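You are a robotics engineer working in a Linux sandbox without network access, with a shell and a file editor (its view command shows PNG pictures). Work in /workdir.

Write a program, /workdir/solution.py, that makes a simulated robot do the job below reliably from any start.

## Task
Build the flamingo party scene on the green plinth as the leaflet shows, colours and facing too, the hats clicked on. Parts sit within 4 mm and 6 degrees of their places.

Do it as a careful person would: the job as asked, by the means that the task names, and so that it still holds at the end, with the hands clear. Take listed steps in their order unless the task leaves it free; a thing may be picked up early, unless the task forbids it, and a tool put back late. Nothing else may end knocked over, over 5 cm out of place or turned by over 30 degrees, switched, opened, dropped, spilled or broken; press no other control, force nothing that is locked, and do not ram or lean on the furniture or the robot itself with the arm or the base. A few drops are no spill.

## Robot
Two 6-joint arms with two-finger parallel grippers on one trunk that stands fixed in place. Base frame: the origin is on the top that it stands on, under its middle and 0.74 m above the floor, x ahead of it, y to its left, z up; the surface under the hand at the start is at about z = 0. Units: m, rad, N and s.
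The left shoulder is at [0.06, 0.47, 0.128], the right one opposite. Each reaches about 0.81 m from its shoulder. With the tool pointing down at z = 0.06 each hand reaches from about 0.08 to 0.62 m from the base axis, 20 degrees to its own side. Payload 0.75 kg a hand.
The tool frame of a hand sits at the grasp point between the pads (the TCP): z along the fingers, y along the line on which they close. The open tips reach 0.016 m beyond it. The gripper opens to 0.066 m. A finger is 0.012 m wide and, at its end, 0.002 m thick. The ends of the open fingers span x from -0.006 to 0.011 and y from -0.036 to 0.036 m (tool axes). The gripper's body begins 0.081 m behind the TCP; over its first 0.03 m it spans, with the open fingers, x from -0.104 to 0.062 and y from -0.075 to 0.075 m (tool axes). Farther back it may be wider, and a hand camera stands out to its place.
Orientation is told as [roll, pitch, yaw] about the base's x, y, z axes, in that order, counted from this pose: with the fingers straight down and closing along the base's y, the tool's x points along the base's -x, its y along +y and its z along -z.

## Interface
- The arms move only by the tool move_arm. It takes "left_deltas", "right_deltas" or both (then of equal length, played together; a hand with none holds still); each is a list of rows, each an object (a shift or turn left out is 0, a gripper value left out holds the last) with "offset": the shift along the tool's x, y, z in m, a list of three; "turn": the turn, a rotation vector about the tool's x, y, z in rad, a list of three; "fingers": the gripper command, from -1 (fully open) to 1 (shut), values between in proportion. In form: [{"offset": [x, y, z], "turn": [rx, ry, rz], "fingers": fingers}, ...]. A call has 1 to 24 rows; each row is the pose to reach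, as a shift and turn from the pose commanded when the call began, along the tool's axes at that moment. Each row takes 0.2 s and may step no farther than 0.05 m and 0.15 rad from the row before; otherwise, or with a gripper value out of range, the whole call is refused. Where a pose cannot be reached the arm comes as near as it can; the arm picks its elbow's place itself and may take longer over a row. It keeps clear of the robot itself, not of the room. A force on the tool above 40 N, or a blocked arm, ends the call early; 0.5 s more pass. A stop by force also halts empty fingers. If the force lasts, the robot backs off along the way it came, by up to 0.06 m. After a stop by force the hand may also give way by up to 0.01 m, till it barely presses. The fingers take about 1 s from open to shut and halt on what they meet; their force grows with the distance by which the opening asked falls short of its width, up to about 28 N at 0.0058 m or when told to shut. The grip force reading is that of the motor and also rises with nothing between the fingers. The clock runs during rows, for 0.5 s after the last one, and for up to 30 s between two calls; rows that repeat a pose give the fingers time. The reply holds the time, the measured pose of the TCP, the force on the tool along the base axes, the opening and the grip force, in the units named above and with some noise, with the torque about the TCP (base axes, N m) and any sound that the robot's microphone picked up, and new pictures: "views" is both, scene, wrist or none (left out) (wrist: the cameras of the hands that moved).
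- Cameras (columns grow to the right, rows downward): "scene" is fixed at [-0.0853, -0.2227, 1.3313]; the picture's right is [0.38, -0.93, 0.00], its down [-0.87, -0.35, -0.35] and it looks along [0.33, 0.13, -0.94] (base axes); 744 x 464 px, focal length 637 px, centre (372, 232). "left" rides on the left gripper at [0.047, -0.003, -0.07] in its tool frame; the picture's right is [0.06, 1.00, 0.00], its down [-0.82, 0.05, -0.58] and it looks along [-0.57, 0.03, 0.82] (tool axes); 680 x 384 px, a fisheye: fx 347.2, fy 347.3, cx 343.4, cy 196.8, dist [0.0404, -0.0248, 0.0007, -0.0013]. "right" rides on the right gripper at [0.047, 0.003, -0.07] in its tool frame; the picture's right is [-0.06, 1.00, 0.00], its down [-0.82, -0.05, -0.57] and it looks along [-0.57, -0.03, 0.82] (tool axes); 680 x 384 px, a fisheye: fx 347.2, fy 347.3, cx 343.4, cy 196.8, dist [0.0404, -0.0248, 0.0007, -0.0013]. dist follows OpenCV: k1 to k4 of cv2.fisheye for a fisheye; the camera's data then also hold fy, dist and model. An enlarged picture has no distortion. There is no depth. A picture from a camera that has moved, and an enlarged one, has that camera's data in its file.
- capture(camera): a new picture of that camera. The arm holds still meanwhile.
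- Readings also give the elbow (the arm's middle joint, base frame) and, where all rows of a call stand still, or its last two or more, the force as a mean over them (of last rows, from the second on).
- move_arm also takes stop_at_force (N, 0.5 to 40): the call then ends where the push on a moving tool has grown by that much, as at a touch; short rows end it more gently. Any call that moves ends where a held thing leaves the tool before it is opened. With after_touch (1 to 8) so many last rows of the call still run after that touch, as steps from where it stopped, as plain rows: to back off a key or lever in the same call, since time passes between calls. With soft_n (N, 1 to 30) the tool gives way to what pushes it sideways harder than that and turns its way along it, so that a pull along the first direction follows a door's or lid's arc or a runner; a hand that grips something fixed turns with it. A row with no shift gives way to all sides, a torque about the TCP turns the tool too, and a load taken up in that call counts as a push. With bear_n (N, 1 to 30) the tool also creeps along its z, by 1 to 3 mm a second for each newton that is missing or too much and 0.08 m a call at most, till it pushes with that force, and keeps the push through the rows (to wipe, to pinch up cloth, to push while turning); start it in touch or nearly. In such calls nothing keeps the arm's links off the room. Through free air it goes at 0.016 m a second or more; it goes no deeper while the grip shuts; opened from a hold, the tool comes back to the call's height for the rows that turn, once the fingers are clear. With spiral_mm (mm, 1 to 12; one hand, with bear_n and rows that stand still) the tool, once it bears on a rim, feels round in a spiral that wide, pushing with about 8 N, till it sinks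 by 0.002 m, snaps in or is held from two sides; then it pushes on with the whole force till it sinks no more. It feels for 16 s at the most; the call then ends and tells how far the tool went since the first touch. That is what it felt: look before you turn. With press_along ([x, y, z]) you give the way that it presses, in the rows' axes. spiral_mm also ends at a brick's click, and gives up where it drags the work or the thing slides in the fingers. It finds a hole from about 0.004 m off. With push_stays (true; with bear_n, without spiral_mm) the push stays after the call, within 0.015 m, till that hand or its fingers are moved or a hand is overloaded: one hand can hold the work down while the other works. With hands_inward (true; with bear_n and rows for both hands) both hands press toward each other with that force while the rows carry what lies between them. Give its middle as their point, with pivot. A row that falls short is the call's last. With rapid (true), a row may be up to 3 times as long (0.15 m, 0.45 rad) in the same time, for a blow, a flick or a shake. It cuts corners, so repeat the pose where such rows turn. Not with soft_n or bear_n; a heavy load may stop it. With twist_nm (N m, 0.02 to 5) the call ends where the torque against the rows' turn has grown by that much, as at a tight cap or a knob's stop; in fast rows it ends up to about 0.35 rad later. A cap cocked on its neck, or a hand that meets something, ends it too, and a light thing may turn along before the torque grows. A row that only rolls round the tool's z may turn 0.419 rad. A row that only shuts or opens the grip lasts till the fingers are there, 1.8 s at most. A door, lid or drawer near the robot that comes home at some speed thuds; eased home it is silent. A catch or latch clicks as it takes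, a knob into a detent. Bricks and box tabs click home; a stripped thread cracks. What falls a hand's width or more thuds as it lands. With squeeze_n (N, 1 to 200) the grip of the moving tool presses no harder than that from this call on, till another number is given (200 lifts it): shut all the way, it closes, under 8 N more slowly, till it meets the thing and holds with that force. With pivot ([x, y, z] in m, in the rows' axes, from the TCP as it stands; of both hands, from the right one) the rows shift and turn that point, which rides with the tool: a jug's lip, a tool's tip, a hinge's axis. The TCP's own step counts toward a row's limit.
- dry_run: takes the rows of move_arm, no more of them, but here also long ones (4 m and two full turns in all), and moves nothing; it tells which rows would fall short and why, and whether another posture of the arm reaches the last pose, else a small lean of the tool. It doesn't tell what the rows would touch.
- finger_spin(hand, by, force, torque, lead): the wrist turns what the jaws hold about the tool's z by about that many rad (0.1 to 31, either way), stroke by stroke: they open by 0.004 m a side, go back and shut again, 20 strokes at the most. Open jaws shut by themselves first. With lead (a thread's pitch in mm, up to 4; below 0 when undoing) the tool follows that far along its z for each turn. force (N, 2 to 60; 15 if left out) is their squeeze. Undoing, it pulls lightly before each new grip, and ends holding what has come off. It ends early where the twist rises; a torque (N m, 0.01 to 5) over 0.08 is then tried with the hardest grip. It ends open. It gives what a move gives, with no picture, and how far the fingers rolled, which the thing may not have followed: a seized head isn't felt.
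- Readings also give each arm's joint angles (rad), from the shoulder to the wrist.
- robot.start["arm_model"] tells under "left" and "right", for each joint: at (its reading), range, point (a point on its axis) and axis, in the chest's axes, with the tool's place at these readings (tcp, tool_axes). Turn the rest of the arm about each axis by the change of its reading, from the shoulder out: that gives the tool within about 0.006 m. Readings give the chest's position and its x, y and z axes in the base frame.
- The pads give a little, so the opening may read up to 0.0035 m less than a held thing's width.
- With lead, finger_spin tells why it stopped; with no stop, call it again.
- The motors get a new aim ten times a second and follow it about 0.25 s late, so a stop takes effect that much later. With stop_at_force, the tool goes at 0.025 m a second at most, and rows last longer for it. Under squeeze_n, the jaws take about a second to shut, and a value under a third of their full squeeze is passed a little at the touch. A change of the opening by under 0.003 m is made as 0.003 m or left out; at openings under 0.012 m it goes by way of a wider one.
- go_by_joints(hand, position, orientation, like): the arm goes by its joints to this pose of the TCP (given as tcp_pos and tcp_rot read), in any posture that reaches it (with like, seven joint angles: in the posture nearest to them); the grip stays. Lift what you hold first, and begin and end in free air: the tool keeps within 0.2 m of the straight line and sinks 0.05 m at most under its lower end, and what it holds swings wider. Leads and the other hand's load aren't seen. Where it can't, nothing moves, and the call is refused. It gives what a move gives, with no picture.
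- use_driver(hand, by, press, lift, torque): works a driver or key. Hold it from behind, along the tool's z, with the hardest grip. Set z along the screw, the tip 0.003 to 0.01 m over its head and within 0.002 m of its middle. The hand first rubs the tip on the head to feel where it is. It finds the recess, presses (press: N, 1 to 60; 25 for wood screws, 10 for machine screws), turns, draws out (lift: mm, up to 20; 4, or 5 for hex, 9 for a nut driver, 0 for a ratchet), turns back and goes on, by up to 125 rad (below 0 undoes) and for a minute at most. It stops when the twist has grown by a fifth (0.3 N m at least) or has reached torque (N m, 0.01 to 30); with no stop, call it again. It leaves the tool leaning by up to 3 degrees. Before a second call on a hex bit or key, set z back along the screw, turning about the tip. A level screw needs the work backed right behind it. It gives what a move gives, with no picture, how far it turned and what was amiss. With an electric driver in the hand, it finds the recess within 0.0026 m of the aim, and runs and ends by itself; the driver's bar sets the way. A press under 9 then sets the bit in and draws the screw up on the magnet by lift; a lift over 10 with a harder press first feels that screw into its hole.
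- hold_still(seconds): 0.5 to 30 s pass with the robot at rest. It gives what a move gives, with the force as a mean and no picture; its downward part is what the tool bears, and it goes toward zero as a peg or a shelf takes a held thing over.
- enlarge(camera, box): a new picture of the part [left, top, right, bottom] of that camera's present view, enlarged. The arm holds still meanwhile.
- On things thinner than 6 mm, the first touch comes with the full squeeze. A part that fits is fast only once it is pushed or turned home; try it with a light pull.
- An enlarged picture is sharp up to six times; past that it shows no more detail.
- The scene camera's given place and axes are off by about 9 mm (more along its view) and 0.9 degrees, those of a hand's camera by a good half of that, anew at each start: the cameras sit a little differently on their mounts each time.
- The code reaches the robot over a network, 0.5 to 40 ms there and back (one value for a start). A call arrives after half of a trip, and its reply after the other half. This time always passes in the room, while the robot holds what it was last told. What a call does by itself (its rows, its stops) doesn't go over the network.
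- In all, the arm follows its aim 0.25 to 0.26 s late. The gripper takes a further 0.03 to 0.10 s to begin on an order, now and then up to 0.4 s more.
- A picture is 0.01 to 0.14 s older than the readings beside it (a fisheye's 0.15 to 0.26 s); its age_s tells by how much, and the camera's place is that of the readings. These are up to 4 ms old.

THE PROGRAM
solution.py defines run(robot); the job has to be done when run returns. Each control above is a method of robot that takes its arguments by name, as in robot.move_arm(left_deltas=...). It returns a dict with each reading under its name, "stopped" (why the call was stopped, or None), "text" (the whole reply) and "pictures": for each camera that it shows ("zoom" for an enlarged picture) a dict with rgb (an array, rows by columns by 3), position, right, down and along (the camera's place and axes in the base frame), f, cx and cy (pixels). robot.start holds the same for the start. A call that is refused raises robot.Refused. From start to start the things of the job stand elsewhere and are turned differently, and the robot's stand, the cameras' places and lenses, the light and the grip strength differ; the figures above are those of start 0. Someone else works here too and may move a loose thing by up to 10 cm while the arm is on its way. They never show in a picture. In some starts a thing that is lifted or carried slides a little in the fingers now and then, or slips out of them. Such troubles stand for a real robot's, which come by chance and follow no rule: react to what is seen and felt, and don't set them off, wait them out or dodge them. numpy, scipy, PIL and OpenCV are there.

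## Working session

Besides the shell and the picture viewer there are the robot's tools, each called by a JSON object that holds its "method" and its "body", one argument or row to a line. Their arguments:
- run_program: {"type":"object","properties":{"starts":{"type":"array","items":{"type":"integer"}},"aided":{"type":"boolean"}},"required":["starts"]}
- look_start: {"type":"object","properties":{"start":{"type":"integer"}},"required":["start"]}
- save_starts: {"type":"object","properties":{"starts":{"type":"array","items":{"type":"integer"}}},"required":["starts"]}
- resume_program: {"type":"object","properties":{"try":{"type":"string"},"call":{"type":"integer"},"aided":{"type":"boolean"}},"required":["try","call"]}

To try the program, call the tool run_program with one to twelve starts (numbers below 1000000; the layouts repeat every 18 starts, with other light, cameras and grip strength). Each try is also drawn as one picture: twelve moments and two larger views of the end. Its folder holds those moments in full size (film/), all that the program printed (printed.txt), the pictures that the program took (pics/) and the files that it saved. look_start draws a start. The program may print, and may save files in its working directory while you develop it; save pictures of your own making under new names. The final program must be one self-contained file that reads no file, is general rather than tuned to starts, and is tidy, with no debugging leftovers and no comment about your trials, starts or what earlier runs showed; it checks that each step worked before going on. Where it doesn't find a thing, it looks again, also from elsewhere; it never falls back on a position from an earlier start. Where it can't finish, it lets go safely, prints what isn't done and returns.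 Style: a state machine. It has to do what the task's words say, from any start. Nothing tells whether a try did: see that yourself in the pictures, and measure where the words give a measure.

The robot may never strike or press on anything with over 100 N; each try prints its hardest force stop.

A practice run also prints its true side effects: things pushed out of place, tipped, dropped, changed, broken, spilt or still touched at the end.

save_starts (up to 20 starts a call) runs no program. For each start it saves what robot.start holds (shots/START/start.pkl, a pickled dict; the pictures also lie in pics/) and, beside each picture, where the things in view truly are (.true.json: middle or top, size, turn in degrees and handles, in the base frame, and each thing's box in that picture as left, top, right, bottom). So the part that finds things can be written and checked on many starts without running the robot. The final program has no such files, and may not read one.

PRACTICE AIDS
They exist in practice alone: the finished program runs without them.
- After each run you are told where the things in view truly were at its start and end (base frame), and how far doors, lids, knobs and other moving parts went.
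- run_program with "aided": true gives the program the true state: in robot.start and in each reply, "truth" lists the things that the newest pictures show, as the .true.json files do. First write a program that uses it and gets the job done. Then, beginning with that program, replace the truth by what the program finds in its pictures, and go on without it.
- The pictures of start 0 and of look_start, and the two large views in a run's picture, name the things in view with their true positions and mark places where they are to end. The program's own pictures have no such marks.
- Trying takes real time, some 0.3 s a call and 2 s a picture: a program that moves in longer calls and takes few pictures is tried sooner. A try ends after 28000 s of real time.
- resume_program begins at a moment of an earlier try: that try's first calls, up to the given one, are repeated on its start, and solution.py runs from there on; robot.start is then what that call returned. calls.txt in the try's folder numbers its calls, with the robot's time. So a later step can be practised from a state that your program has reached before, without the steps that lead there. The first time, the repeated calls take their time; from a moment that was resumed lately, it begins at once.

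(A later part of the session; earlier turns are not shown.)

```bash
cd /workdir && cat src/k_job.py
```

```text
# -------------------------------------------------------- the state machine

# The first look round, for the left hand (mirrored for the right): the point of the table looked at,
# azimuth and elevation of the line of sight, its length, and the camera's roll.
SURVEY = [(0.31, 0.0, -75, 50, 0.30, 0), (0.31, 0.0, -50, 70, 0.3, -70), (0.31, 0.0, -30, 65, 0.30, 0),
          (0.31, 0.0, -50, 70, 0.3, 60), (0.31, 0.0, -5, 55, 0.28, 0), (0.42, 0.1, -10, 70, 0.3, 0),
          (0.42, 0.2, 0, 50, 0.33, 0), (0.42, 0.33, 25, 60, 0.3, 0), (0.42, 0.36, -30, 75, 0.3, 0),
          (0.42, 0.2, -40, 70, 0.3, 0), (0.2, 0.12, -60, 75, 0.33, 0), (0.17, 0.1, -120, 65, 0.33, 0),
          (0.15, 0.22, -115, 75, 0.33, 0), (0.2, 0.33, -90, 70, 0.33, 0), (0.22, 0.4, -40, 85, 0.33, 0),
          (0.26, 0.46, 15, 70, 0.33, 0)]
# Where a lost part is looked for.
SEARCH = np.c_[(*combinations((0.13, 0.29, 0.45), (-0.36, -0.18, 0, 0.18, 0.34)), np.full(15, 0.02))]
PATIENCE = 8    # setbacks with one part before it is left undone
HOVER = 12 * MM
LEAN = 3 * DEG  # how far a stick tips towards a side of its hole


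def cube(middle, half):
    return middle + half * np.r_[np.eye(3), -np.eye(3)]


class Job:
    """Each state is a method that does its step, checks it, and returns the next state."""

    def __init__(self, robot):
        self.arms = [Arm(robot, side) for side in SHOULDERS]
        self.arms[0].other, self.arms[1].other = self.arms[::-1]
        self.scene = self.part = self.grip = self.landing = None
        self.place = None       # where the part is to be put down, if not in its seat
        self.way = None         # the joint angles on the last stretch to the part
        self.holding = False
        self.views = []
        self.shunned = []       # the camera's places before setbacks
        self.setbacks = 0
        self.inspected = False
        self.reviewed = False   # since the last inspection
        self.finishing = 0      # tries at ending safely

    # ---- helpers

    def loaded_hand(self):
        return self.grip.hand(self.scene.obstacles(self.part), self.part.shape)

    def park(self, *arms):
        """Takes the arms to rest, fingers open. One that finds no path lets the other go first and backs out."""
        for second_try, arm in itertools.product((False, True), sorted(arms, key=lambda arm: -arm.tool[2, 3])):
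            hand, rest = Hand(arm, self.scene.obstacles(), arm.opening), rest_joints(arm)
            if np.abs(arm.q - rest).max() > 0.1:
                if second_try:
                    self.withdraw(hand)
                    hand.go(rest)
                elif route := hand.route(arm.q, rest):
                    arm.follow(*route)
            if second_try and arm.opening < OPEN - 3 * MM:
                arm.grip(OPEN)

    def nearest_arm(self, point):
        """The nearer of the arms whose hands are empty."""
        if self.holding:
            return self.grip.arm.other
        return min(self.arms, key=lambda arm: norm(SHOULDERS[arm.side] - point))

    def look_at(self, arm, sights, elevations, distances, frame_points=None, unknown=np.zeros((0, 16))):
        """Views of the sights from two sides, enlarged to the frame's points if there are any."""
        obstacles, screens, views = np.r_[self.scene.obstacles(), unknown], self.scene.obstacles(self.part), []
        for route in viewpoints(arm, obstacles, sights, screens, elevations, distances, self.shunned[-4:]):
            arm.follow(*route, hold=3)
            views.append(arm.look() if frame_points is None else arm.zoom(frame_points))
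        return views

    def look_from_above(self, arm, target, clearance):
        """Views of a stretch of table, with the hand kept over whatever may stand there."""
        return self.look_at(arm, cube(target * [1, 1, 0] + 0.04 * Z, 0.02), (65, 50, 80),
                            max(0.22, clearance + 0.1) + np.array([0, 0.06, 0.12]),
                            unknown=box(pose(0.45 * X), (0.22, 0.6, clearance)))

    def check_hold(self):
        """Follows the held part with the hand, and makes sure that it is still there."""
        self.part.T = self.grip.arm.tool @ inv(self.grip.G)
        if not 0.3 * self.grip.width < self.grip.arm.opening < self.grip.opening - 2 * MM:
            self.holding = False
            raise Setback(f"the {self.part} is not in the hand")

    def doubt_stand(self):
        """The first time that an untouched part is off its place, what it stands on may have been moved."""
        if not (self.part.handled or self.part.missed):
            self.part.missed = True
            raise Displaced(f"the {self.part} has been moved", 0.25)

    def withdraw(self, hand, rise=0.0):
        arm = hand.arm
        way = hand.way_out(arm.tool, rise)
        if way is None:
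            way = arm.joints_for(shifted(arm.tool, np.outer(np.arange(0, 0.041, 0.008), Z)))
            way = way[joint_room(way - arm.offsets) > -0.05]
        if len(way):
            arm.follow(way, pace=0.5)

    def let_go(self):
        arm = self.grip.arm
        arm.follow(arm.q)
        arm.grip(self.grip.opening)
        self.holding = False
        self.withdraw(self.grip.hand(self.scene.obstacles()))

    def give_up_hold(self):
        """Lets go; a part that is still held is first lowered as far as there is room."""
        arm = self.grip.arm
        if self.holding:
            self.holding = False
            way = arm.joints_for(shifted(arm.tool, np.outer(np.arange(0, 0.4, 0.006), -Z)))
            way = way[np.logical_and.accumulate(self.loaded_hand().room(way) > 0)]
            if len(way):
                arm.follow(way, hold=2)
                self.check_hold()
        self.let_go()

    def hover_over(self, poses, height):
        """Carries the part to that height over the easiest of the poses that there is room for."""
        hand, grip, arm = self.loaded_hand(), self.grip, self.grip.arm
        targets = shifted(poses @ grip.G, height * Z)
        apart = norm(to_twist(inv(targets) @ arm.tool) / np.repeat([0.03, 0.3], 3), axis=1)
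        least_room = -min(2 + 2 * grip.setbacks, 7) * MM      # the hand's balls have that much to spare
        if apart.min() < 1 and len(grip.easiest(poses[[apart.argmin()]], hand.obstacles, least_room)):
            arm.follow(*arm.joints_for(shifted(targets[apart.argmin()], [8 * MM * Z, 0 * Z])), hold=2)
            return True
        self.park(arm.other)
        if hand.room(arm.q)[0] < FREE / 2:
            self.withdraw(hand, LIFT - HOVER)
        for T in grip.easiest(poses, hand.obstacles, least_room)[:5]:
            way = hand.way_out(shifted(T @ grip.G, height * Z), LIFT - HOVER)
            route = way is not None and hand.route(arm.q, way[-1])
            if route:
                arm.follow(*route, way[::-1], hold=2)
                return True
        return False

    def seat_points(self):
        """Points round the part and its seat, for a picture of both."""
        return np.r_[apply(self.part.T, self.part.shape.corners.clip(None, 0.12)),
                     cube(self.scene.mouth(self.part)[:3, 3], 0.035)]

    def seen_in_seat(self):
        """Whether the other hand's camera shows the part in its seat."""
        part, scene = self.part, self.scene
        self.views = [self.grip.arm.other.zoom(self.seat_points())]
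        scene.register(self.views)
        seat = nearest_turn(scene.goal(part), part.shape, part.T)
        if part.shape.top_heavy:
            seat = pose(seat[:3, 3], part.T[:3, :3])
        fit = fit_outline(part, seat, self.views, scene.obstacles(part), (5, 3, 1.5, 1), (2 * MM, 0.04))
        log("sits", str(part), float(fit.support), 1000 * to_twist(inv(seat) @ fit.T))
        sight = unit(seat[:3, 3] - self.views[0].eye)
        T = shifted(fit.T, sight * (sight @ (seat - fit.T)[:3, 3]))     # one view tells little about the distance
        if fit.support > 0.3 and scene.in_seat(part, T):
            part.T = T
            return True
        return False

    # ---- states

    def survey(self):
        """Looks round with both hands, calibrates them on the plinth and finds the things.
        After a setback, the looks come from other sides."""
        views = []
        for arm in self.arms:
            arm.follow(rest_joints(arm))
        for arm in self.arms[::-1]:
            mirror = np.sign(SHOULDERS[arm.side][1])
            for x, y, azimuth, elevation, distance, roll in SURVEY:
                target = np.array([x, y * mirror if y else -0.04, 0.02])
                azimuth = mirror * (azimuth - 6 * self.setbacks)
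                arm.follow(arm.sighting(target, azimuth * DEG, elevation * DEG, distance, mirror * roll * DEG), hold=2)
                views.append(arm.look())
            arm.follow(rest_joints(arm))
        self.scene = Scene(calibrate(self.arms, views), views)
        self.scene.find(self.scene.parts, views)
        self.scene.find_studs(views)
        return self.choose

    def choose(self):
        """Takes up the next part in the leaflet's order; parts with no known place are looked for first."""
        waiting = [part for part in self.scene.parts if not part.seated and part.setbacks < PATIENCE
                   and (part.bearer is None or part.bearer.setbacks < PATIENCE)]
        missing = [part for part in waiting if part.T is None]
        self.part, self.grip, self.place = (missing + waiting + [None])[0], None, None
        self.views = []
        if missing:
            return self.search
        if self.reviewed or not (waiting or self.inspected):
            return self.inspect
        return self.locate if waiting else self.finish

    def search(self):
        """Looks for a lost part, first where it was last seen, then farther and farther from there."""
        part, scene = self.part, self.scene
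        missing = [other for other in scene.parts if other.T is None]
        clearance = RACK_TOP + max(other.shape.height for other in missing)
        first = scene.plinth[:3, 3] if part.lost_at is None else part.lost_at
        views = []
        for target in [first, *sorted(SEARCH, key=lambda target: norm(target - first))]:
            arm = self.nearest_arm(target)
            self.park(*self.arms if not views else [arm.other])
            try:
                views += self.look_from_above(arm, target, clearance)
            except Setback:
                continue
            scene.find([other for other in missing if other.T is None], views[-6:])
            if part.T is not None:
                return self.choose
        raise Setback(f"the {part} was not found", PATIENCE / 3)

    def locate(self):
        """Takes a close look at the part."""
        part, scene = self.part, self.scene
        self.park(*self.arms)
        grip, known = direct_grip(scene, part, self.arms, scene.obstacles(part)), part.T
        extent = norm(part.shape.corners - part.shape.heart, axis=1).max() + 0.012
        self.views = self.look_at(grip.arm if grip else self.nearest_arm(part.heart),
                                  apply(part.T, part.shape.mark_points * [0, 1, 1]), (50, 35, 65, 80),
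                                  max(0.17, 2.3 * extent) + np.array([0, 0.05, 0.11]), cube(part.heart, extent))
        scene.find([part], self.views)
        found, part.T = part.T, known
        if found is None or norm(apply(found, part.shape.heart) - part.heart) > 12 * MM:
            self.doubt_stand()
        if found is None:
            self.park(*self.arms)
            part.lose()
            raise Setback(f"the {part} is not where it was")
        part.T, part.seated = found, scene.sits_right(part, found)
        return self.choose if part.seated else self.plan

    def plan(self):
        """Picks the hand and its grip."""
        self.grip, self.place = best_grip(self.scene, self.part, self.arms)
        log("grip", self.grip.arm.side, 1000 * apply(self.grip.G, [0.0025, 0, 0.016])[0], self.grip.G[:3, 2], 1000 * self.grip.opening, float(self.grip.cost), self.place is not None)
        return self.approach

    def approach(self):
        """Brings the hand before the part and lets its own camera see that the part is still there."""
        part, scene, grip = self.part, self.scene, self.grip
        self.park(grip.arm.other)
        hand, planned = grip.hand(scene.obstacles()), part.heart
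        way = hand.way_out(scene.grounded(part) @ grip.G)
        if way is None:
            raise Setback(f"there is no room to reach the {part}")
        grip.arm.grip(grip.opening)
        hand.go(way[-1], hold=3)
        view = grip.arm.zoom(np.r_[apply(part.T, part.shape.corners), cube(part.heart, 0.02)])
        view.play = 0.3 * MM
        self.views.append(view)
        alone = fit_outline(part, part.T, [view], scene.obstacles(part), (4, 2.5, 1.5), (2 * MM, 0.02))
        fit = fit_outline(part, alone.T, self.views, scene.obstacles(part), (3, 2, 1))
        log("approach", float(alone.support), float(fit.support), 1000 * (apply(fit.T, part.shape.heart)[0] - part.heart))
        if alone.support < 0.15:
            self.doubt_stand()
            raise Setback(f"the {part} is no longer where it was")
        part.T = fit.T if part.shape.turns else shifted(part.T, apply(fit.T, part.shape.heart)[0] - planned)
        tools = grip.arm.tool_at(way[::-1])
        self.way = grip.arm.joints_for(shifted(tools, (scene.grounded(part) @ grip.G - tools[-1])[:3, 3]))
        return self.grasp

    def grasp(self):
        """Takes the part and lifts it; one that is in its seat already only has to be set right."""
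        part, grip, arm = self.part, self.grip, self.grip.arm
        arm.follow(self.way, pace=0.4, hold=2)
        log("grasp error", 1000 * to_twist(inv(part.T @ grip.G) @ arm.tool))
        arm.grip(0)
        log("width", arm.opening, arm.reply[arm.side + "_grasp_force"])
        grip.G = inv(part.T) @ arm.tool
        self.holding, part.handled, self.landing = True, True, Landing(grip, part.shape)
        self.check_hold()
        if (part.bearer or part.shape.top_heavy) and self.scene.in_seat(part, part.T):
            self.landing.aim_at(self.scene.mouth(part), part.T)
            return self.click if part.bearer else self.lean
        self.withdraw(self.loaded_hand(), LIFT)
        self.check_hold()
        return self.carry if self.place is None else self.put_down

    def put_down(self):
        """Lays the part on the bare table, to be taken anew."""
        grip, arm = self.grip, self.grip.arm
        if not self.hover_over(self.place[None], HOVER):
            self.place = better_place(self.scene, self.part, grip, self.arms)
            raise Setback(f"there is no room to put the {self.part} down")
        self.check_hold()
        tips = hand_balls(round(grip.opening, 3))[:FINGER_BALLS]
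        sunk = -gaps(self.scene.floors, apply(self.place @ grip.G, tips[:, :3]), tips[:, 3]).min()
        arm.follow(arm.joints_for(shifted(self.place @ grip.G, (1 * MM + max(sunk, 0)) * Z)), pace=0.1, hold=2)
        self.check_hold()
        self.let_go()
        self.part.put_downs += 1
        if self.part.put_downs > 2 and not self.finishing:
            raise Setback(f"the {self.part} had to be put down again and again")
        return self.choose

    def carry(self):
        """Brings the part over its seat."""
        part, scene = self.part, self.scene
        if not self.hover_over(seated_poses(scene.goal(part), part.shape), part.shape.depth + HOVER):
            if part.shape.turns != 1 or self.grip.setbacks > 2.5:   # a flat part may topple when it is put down
                self.place = better_place(scene, part, self.grip, self.arms)
            raise Setback(f"there is no room to bring the {part} to its seat")
        self.check_hold()
        return self.measure

    def measure(self):
        """The other hand looks where the seat is, and how the part lies in the fingers."""
        part, scene, grip = self.part, self.scene, self.grip
        ends, body = np.outer((-1, 1), part.shape.span * Y), np.outer((0.15, 0.3), part.shape.height * Z)
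        sights = np.r_[apply(scene.mouth(part), ends + 1 * MM * Z), apply(part.T, np.r_[ends, body])]
        self.views = self.look_at(grip.arm.other, sights, (30, 20, 40, 52), (0.16, 0.2, 0.26, 0.33), self.seat_points())
        self.check_hold()
        unsure = 2 - (scene.register_on(part.bearer, self.views) if part.bearer else scene.register(self.views))
        views = [view.carried(grip.arm.tool) for view in self.views]
        fit = fit_in_hand(part, grip.arm.tool, views, scene.obstacles(part))
        change = to_twist(inv(part.T) @ fit.T)
        log("in hand", 1000 * change, float(fit.support), unsure, "plinth", 1000 * scene.plinth[:2, 3], 1000 * scene.plinth[1, 0])
        if fit.support < 0.35:
            raise Setback(f"the {part} could not be made out in the hand", 0.7)
        part.T, grip.G = fit.T, inv(fit.T) @ grip.arm.tool
        if norm(change[3:5]) > 0.07 or norm(change[:3]) > 7 * MM:
            raise Setback(f"the {part} has moved in the fingers", 0.25)
        if unsure == 2 and grip.setbacks > 0.4:
            raise Displaced("the plinth is not where it was")
        if unsure == 2 or unsure and grip.setbacks < 0.9:
            raise Setback(f"the seat of the {part} was not seen from two sides", 0.5)
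        return self.insert

    def insert(self):
        """Lets the part's foot down into its seat."""
        part, landing = self.part, self.landing
        landing.aim_at(self.scene.mouth(part), part.T)
        if not landing.touch_down():
            raise Setback(f"the {part} did not find its way in", 0.4)
        if part.bearer:
            return self.click
        home = landing.slide_home()
        self.check_hold()
        if not (home or self.seen_in_seat()):
            self.withdraw(self.loaded_hand(), LIFT)
            raise Setback(f"the {part} stuck on its way in")
        return self.lean if part.shape.top_heavy else self.release

    def click(self):
        """Presses a hat home. On its peg it counts as put down: a pull might lift the bearer with it."""
        self.holding = False
        self.part.clicked = self.landing.click_home()
        self.check_hold()
        if not self.part.clicked:
            raise Setback(f"the {self.part} was not heard to click on", PATIENCE / 3)
        return self.release

    def lean(self):
        """A tall stick tips over in its square hole, too far if into a corner. So it is leant on a side."""
        part, arm = self.part, self.grip.arm
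        pivot = self.scene.mouth(part) @ pose(-part.shape.depth / 2 * Z)
        sides = np.array([X, Y, -X, -Y])
        wanted = Z + LEAN * sides[(sides @ apply(inv(pivot), part.heart)[0]).argmax()]
        for _ in range(3):
            swing = np.cross(unit(apply(inv(pivot), part.heart)[0]), wanted)
            log("lean", 1000 * apply(inv(pivot), part.heart)[0], 1000 * swing)
            if norm(swing) < LEAN / 4:
                break
            arm.follow(arm.joints_for(pivot @ from_twist(np.r_[0, 0, 0, swing]) @ inv(pivot) @ arm.tool), hold=2)
            self.check_hold()
        return self.release

    def release(self):
        """Lets go, and looks whether the part stays in its seat."""
        self.let_go()
        self.part.seated, self.inspected = self.seen_in_seat(), False
        if not self.part.seated:
            raise Setback(f"the {self.part} was not seen in its seat")
        return self.choose

    def recover(self):
        """After a setback: goes on with a part that is still held, else lets go and starts afresh."""
        part = self.part
        if self.holding:
            self.check_hold()
            if gaps(self.scene.floors, apply(part.T, part.shape.corners)).min() < 3 * MM:
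                self.withdraw(self.loaded_hand(), LIFT)
            take_anew = self.grip.setbacks > 2.5 and part.shape.turns != 1
            if self.place is None and (take_anew or part.setbacks >= PATIENCE):
                self.place = better_place(self.scene, part, self.grip, self.arms)
            if part.setbacks < PATIENCE + 2:
                return self.carry if self.place is None else self.put_down
        if self.grip:
            self.give_up_hold()
        return self.choose

    def review(self):
        """Looks from above where the plinth, the racks and the mat have got to; a hand with a part makes way.
        Without the plinth the job ends: the hands could not even keep clear of it."""
        scene, views = self.scene, []
        if self.holding:
            self.withdraw(self.loaded_hand(), LIFT)
            self.park(self.grip.arm.other)
            self.loaded_hand().go(rest_joints(self.grip.arm))
            self.check_hold()
        else:
            self.park(*self.arms)
        for _ in range(3):
            for target in (scene.plinth[:3, 3], *scene.racks[:, :3]):
                arm = self.nearest_arm(target)
                if not self.holding:
                    self.park(arm.other)
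                try:
                    views += self.look_from_above(arm, target, RACK_TOP + max(p.shape.height for p in scene.parts))
                except Setback:
                    continue
            if scene.find_plinth(views):
                scene.follow_stands(views)
                self.reviewed = any(part.seated for part in scene.parts)
                return self.recover if self.holding else self.choose
            self.shunned += [view.eye for view in views[::-1]]
        print("The plinth was not found.")
        return self.finish

    def inspect(self):
        """A look at all that is built. A part that no longer shows in its seat gets its turn again."""
        scene, views = self.scene, []
        tops = np.vstack([apply(scene.goal(part), (part.shape.height + 3 * MM) * Z)
                          for part in scene.parts if part.bearer is None])
        reviewed, self.reviewed, self.inspected = self.reviewed, False, True
        for arm in self.arms:
            self.park(*self.arms)
            views += self.look_at(arm, tops, (35, 25, 50), (0.26, 0.32), np.r_[tops, apply(scene.plinth, RIMS)])
        if not scene.register(views) and not reviewed:
            raise Displaced("the plinth is not where it was")
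        for part in (part for part in scene.parts if part.seated):
            score, T = scene.try_pose(part, part.T, views)
            log("inspect", str(part), float(score), 1000 * to_twist(inv(scene.goal(part)) @ T))
            if score > 0.25:
                part.T = T
            if score <= 0.25 or not scene.sits_right(part, T):
                part.seated, part.trouble, part.setbacks = False, "it was not seen in its seat", part.setbacks + 1.5
        return self.choose

    def finish(self):
        """Lets go of whatever is held, as low as may be, and takes the hands away."""
        self.finishing += 1
        if self.holding and self.finishing == 1:
            self.place = better_place(self.scene, self.part, self.grip, self.arms)
            if self.place is not None:
                self.put_down()
        if self.grip:
            self.give_up_hold()
        self.park(*self.arms)
        return None

    def after(self, setback):
        """Counts the setback and gives the state to go on with."""
        self.setbacks += setback.weight
        self.shunned += [view.eye for view in self.views[:2]]
        if self.part:
            self.part.setbacks += setback.weight
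            self.part.trouble = str(setback)
        if self.grip:
            self.grip.setbacks += setback.weight
        if self.scene is None:
            print(f"The first look round failed: {setback}.")
            return self.survey if self.setbacks < 3 else None
        if self.finishing or self.setbacks > 6 * PATIENCE:
            return self.finish if self.finishing < 3 else None
        return self.review if isinstance(setback, Displaced) else self.recover

    def report(self):
        undone = [part for part in (self.scene.parts if self.scene else kit()) if not part.seated]
        for part in undone:
            print(f"Not done: the {part} is not in its place ({part.trouble}).")
        if not undone:
            print("The scene is built.")


def run(robot):
    job = Job(robot)
    state = job.survey
    while state:
        try:
            state = state()
        except Setback as setback:
            state = job.after(setback)
        except (ValueError, IndexError, cv2.error) as error:
            state = job.after(Setback(f"a reckoning failed: {error}"))
    job.report()
```

```bash
cd /workdir; grep -n "log(" solution.py | head; grep -n "print(" solution.py; grep -n -i "truth\|pickle\|open(" solution.py; export OMP_NUM_THREADS=1 OPENBLAS_NUM_THREADS=1; sed -n 1,60p mc2.py; sed -n 1,40p solution.py
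```

```text
2285:        print("The plinth was not found.")
2329:            print(f"The first look round failed: {setback}.")
2338:            print(f"Not done: the {part} is not in its place ({part.trouble}).")
2340:            print("The scene is built.")
import mc
from mc import *
G=mc.direct_grip.__globals__
def follow(self,*legs,**k): self.reading=np.atleast_2d(legs[-1])[-1]-self.offsets
Arm.follow=follow
HELD=[None]
def grip(self,o): self.opening=o if o else HELD[0].grip.width-.001
Arm.grip=grip;Arm.look=lambda s:None
class V: play=0;eye=np.zeros(3)
Arm.zoom=lambda s,p:V()
Scene.find=lambda s,p,v:None
G['fit_outline']=lambda part,T,*a,**k:Fit(T,1.,None)
G['log']=lambda *a:None
def chain(n,sig):
    S,p,arms=case(n,sig);job=Job.__new__(Job);HELD[0]=job
    job.__dict__.update(arms=arms,scene=S,part=p,grip=None,landing=None,place=None,way=None,holding=False,views=[],shunned=[],setbacks=0,inspected=False,finishing=0)
    for a in arms:a.opening=OPEN
    h=p.heart;st=job.locate;out=[]
    for _ in range(60):
        name=st.__name__
        try:
            if name=='measure':
                part=p;ends,body=np.outer((-1,1),part.shape.span*Y),np.outer((0.15,0.3),part.shape.height*Z)
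                sights=np.r_[apply(S.mouth(part),ends+1*MM*Z),apply(part.T,np.r_[ends,body])]
                job.look_at(job.grip.arm.other,sights,(30,20,40,52),(0.16,0.2,0.26,0.33),job.seat_points());return h,out,'OK'
            if name=='choose':
                if p.setbacks>=PATIENCE: return h,out,'FAIL'
                job.grip=job.place=None;st=job.locate;continue
            st=st()
        except Setback as s: out.append(name+': '+str(s));st=job.after(s)
    return h,out,'FAIL'
if __name__=='__main__':
    for n in range(*map(int,sys.argv[1:4])):
        t=time.time();h,out,r=chain(n,.025);print(n,r,(h*1000).round(),'%.0fs'%(time.time()-t),out[:3],len(out),flush=True)
"""Builds the flamingo party scene on the green plinth, in the order of the leaflet.

Both hands first look round, which calibrates them on the plinth and finds the parts. For each part,
one hand then takes it and holds it over its seat, while the other hand's camera measures both.
The states (see Job at the end of the file):

    survey -> choose -> locate -> plan -> approach -> grasp -> carry -> measure -> insert
    insert -> (click | lean) -> release -> choose -> ... -> inspect -> finish

A part that is lost leads to search, one that lies awkwardly to put_down, a thing that has been moved
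to review, and any other Setback to recover.
"""

import copy
import functools
import itertools
import re
from dataclasses import dataclass

import cv2
import numpy as np
from scipy import ndimage
from scipy.linalg import block_diag
from scipy.optimize import least_squares
from scipy.sparse.csgraph import dijkstra
from scipy.spatial.transform import Rotation

MM = 1e-3
DEG = np.pi / 180
X, Y, Z = np.eye(3)
inv = np.linalg.inv
norm = np.linalg.norm
RANDOM = np.random.default_rng(0)


class Setback(Exception):
    """A step did not work out. The message says why, the weight how much patience that costs."""

    def __init__(self, message, weight=1.0):
        super().__init__(message)
```

```bash
cd /workdir && grep -n "def follow_stands" -A45 solution.py; df -h . | tail -1
```

```text
1419:    def follow_stands(self, views):
1420-        """Finds the racks and the mat anew. What stood on one of them has gone along with it."""
1421-        loose, carried = [part for part in self.parts if part.T is not None and not part.seated], []
1422-        for stands, paints in ((self.racks, ["wood"]), (self.mat, ["dark", "wood", "green"])):
1423-            for stand in stands:
1424-                top = shifted(box_pose(stand), stand[14] * Z)
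1425-                load = [part for part in loose if gaps(stand[None], part.heart * [1, 1, 0]) < 12 * MM]
1426-                loose = [part for part in loose if part not in load]
1427-                found = match_top(views, top, stand[12:14], sum(map(bit, paints)))
1428-                if found is not top:
1429-                    move = found @ inv(top)
1430-                    stand[:] = moved(move, stand[None])
1431-                    self.studs = moved(move, self.studs) if stands is self.mat else self.studs
1432-                    for part in load:
1433-                        part.T = move @ part.T
1434-                    carried += load
1435-        for part in carried:
1436-            score, T = self.try_pose(part, part.T, views)
1437-            if score > 0.35:
1438-                part.T = T
1439-
1440-    def register(self, views, share=0.3):
1441-        """Follows the plinth's small shifts by its rims, and sets the views' poses by them.
1442-        Tells in how many of the views that share of the rims was found."""
1443-        things, cameras = self.things() + 1.5 * MM * np.eye(16)[15], {}
1444-        for view in views:
1445-            rims = apply(self.plinth, RIMS)
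1446-            usable = view.sees(rims + 0.5 * MM * Z, things)
1447-            if usable.sum() > 20:
1448-                size = view.pixel_size(rims[usable]).mean()
1449-                reaches = [int(np.clip(reach * MM / size, 2, 50)) for reach in (7, 3.5, 2, 1, 0.5)]
1450-                T, _, count = fit_camera(view, inv(self.plinth) @ view.T, reaches, usable,
1451-                                         np.repeat([3 * MM, 0.006], 3))
1452-                if count > max(16, share * usable.sum()):
1453-                    cameras[view] = T
1454-        if cameras:
1455-            drift = np.mean([to_twist(inv(self.plinth) @ view.T @ inv(T)) for view, T in cameras.items()], 0)
1456-            self.move_plinth(self.plinth @ from_twist(drift * [1, 1, 0, 0, 0, 1]))
1457-        for view, T in cameras.items():
1458-            view.T, view.play = self.plinth @ T, 0.15 * MM
1459-        return len(cameras)
1460-
1461-    def register_on(self, bearer, views):
1462-        """The same on a seated part: finds just how it stands, and sets the views' poses by it."""
1463-        fit = fit_outline(bearer, bearer.T, views, self.obstacles(bearer), (6, 4, 3, 1.5, 0.7))
1464-        if fit.support > 0.4:
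/dev/vda        252G   20G   63G  24% /
```

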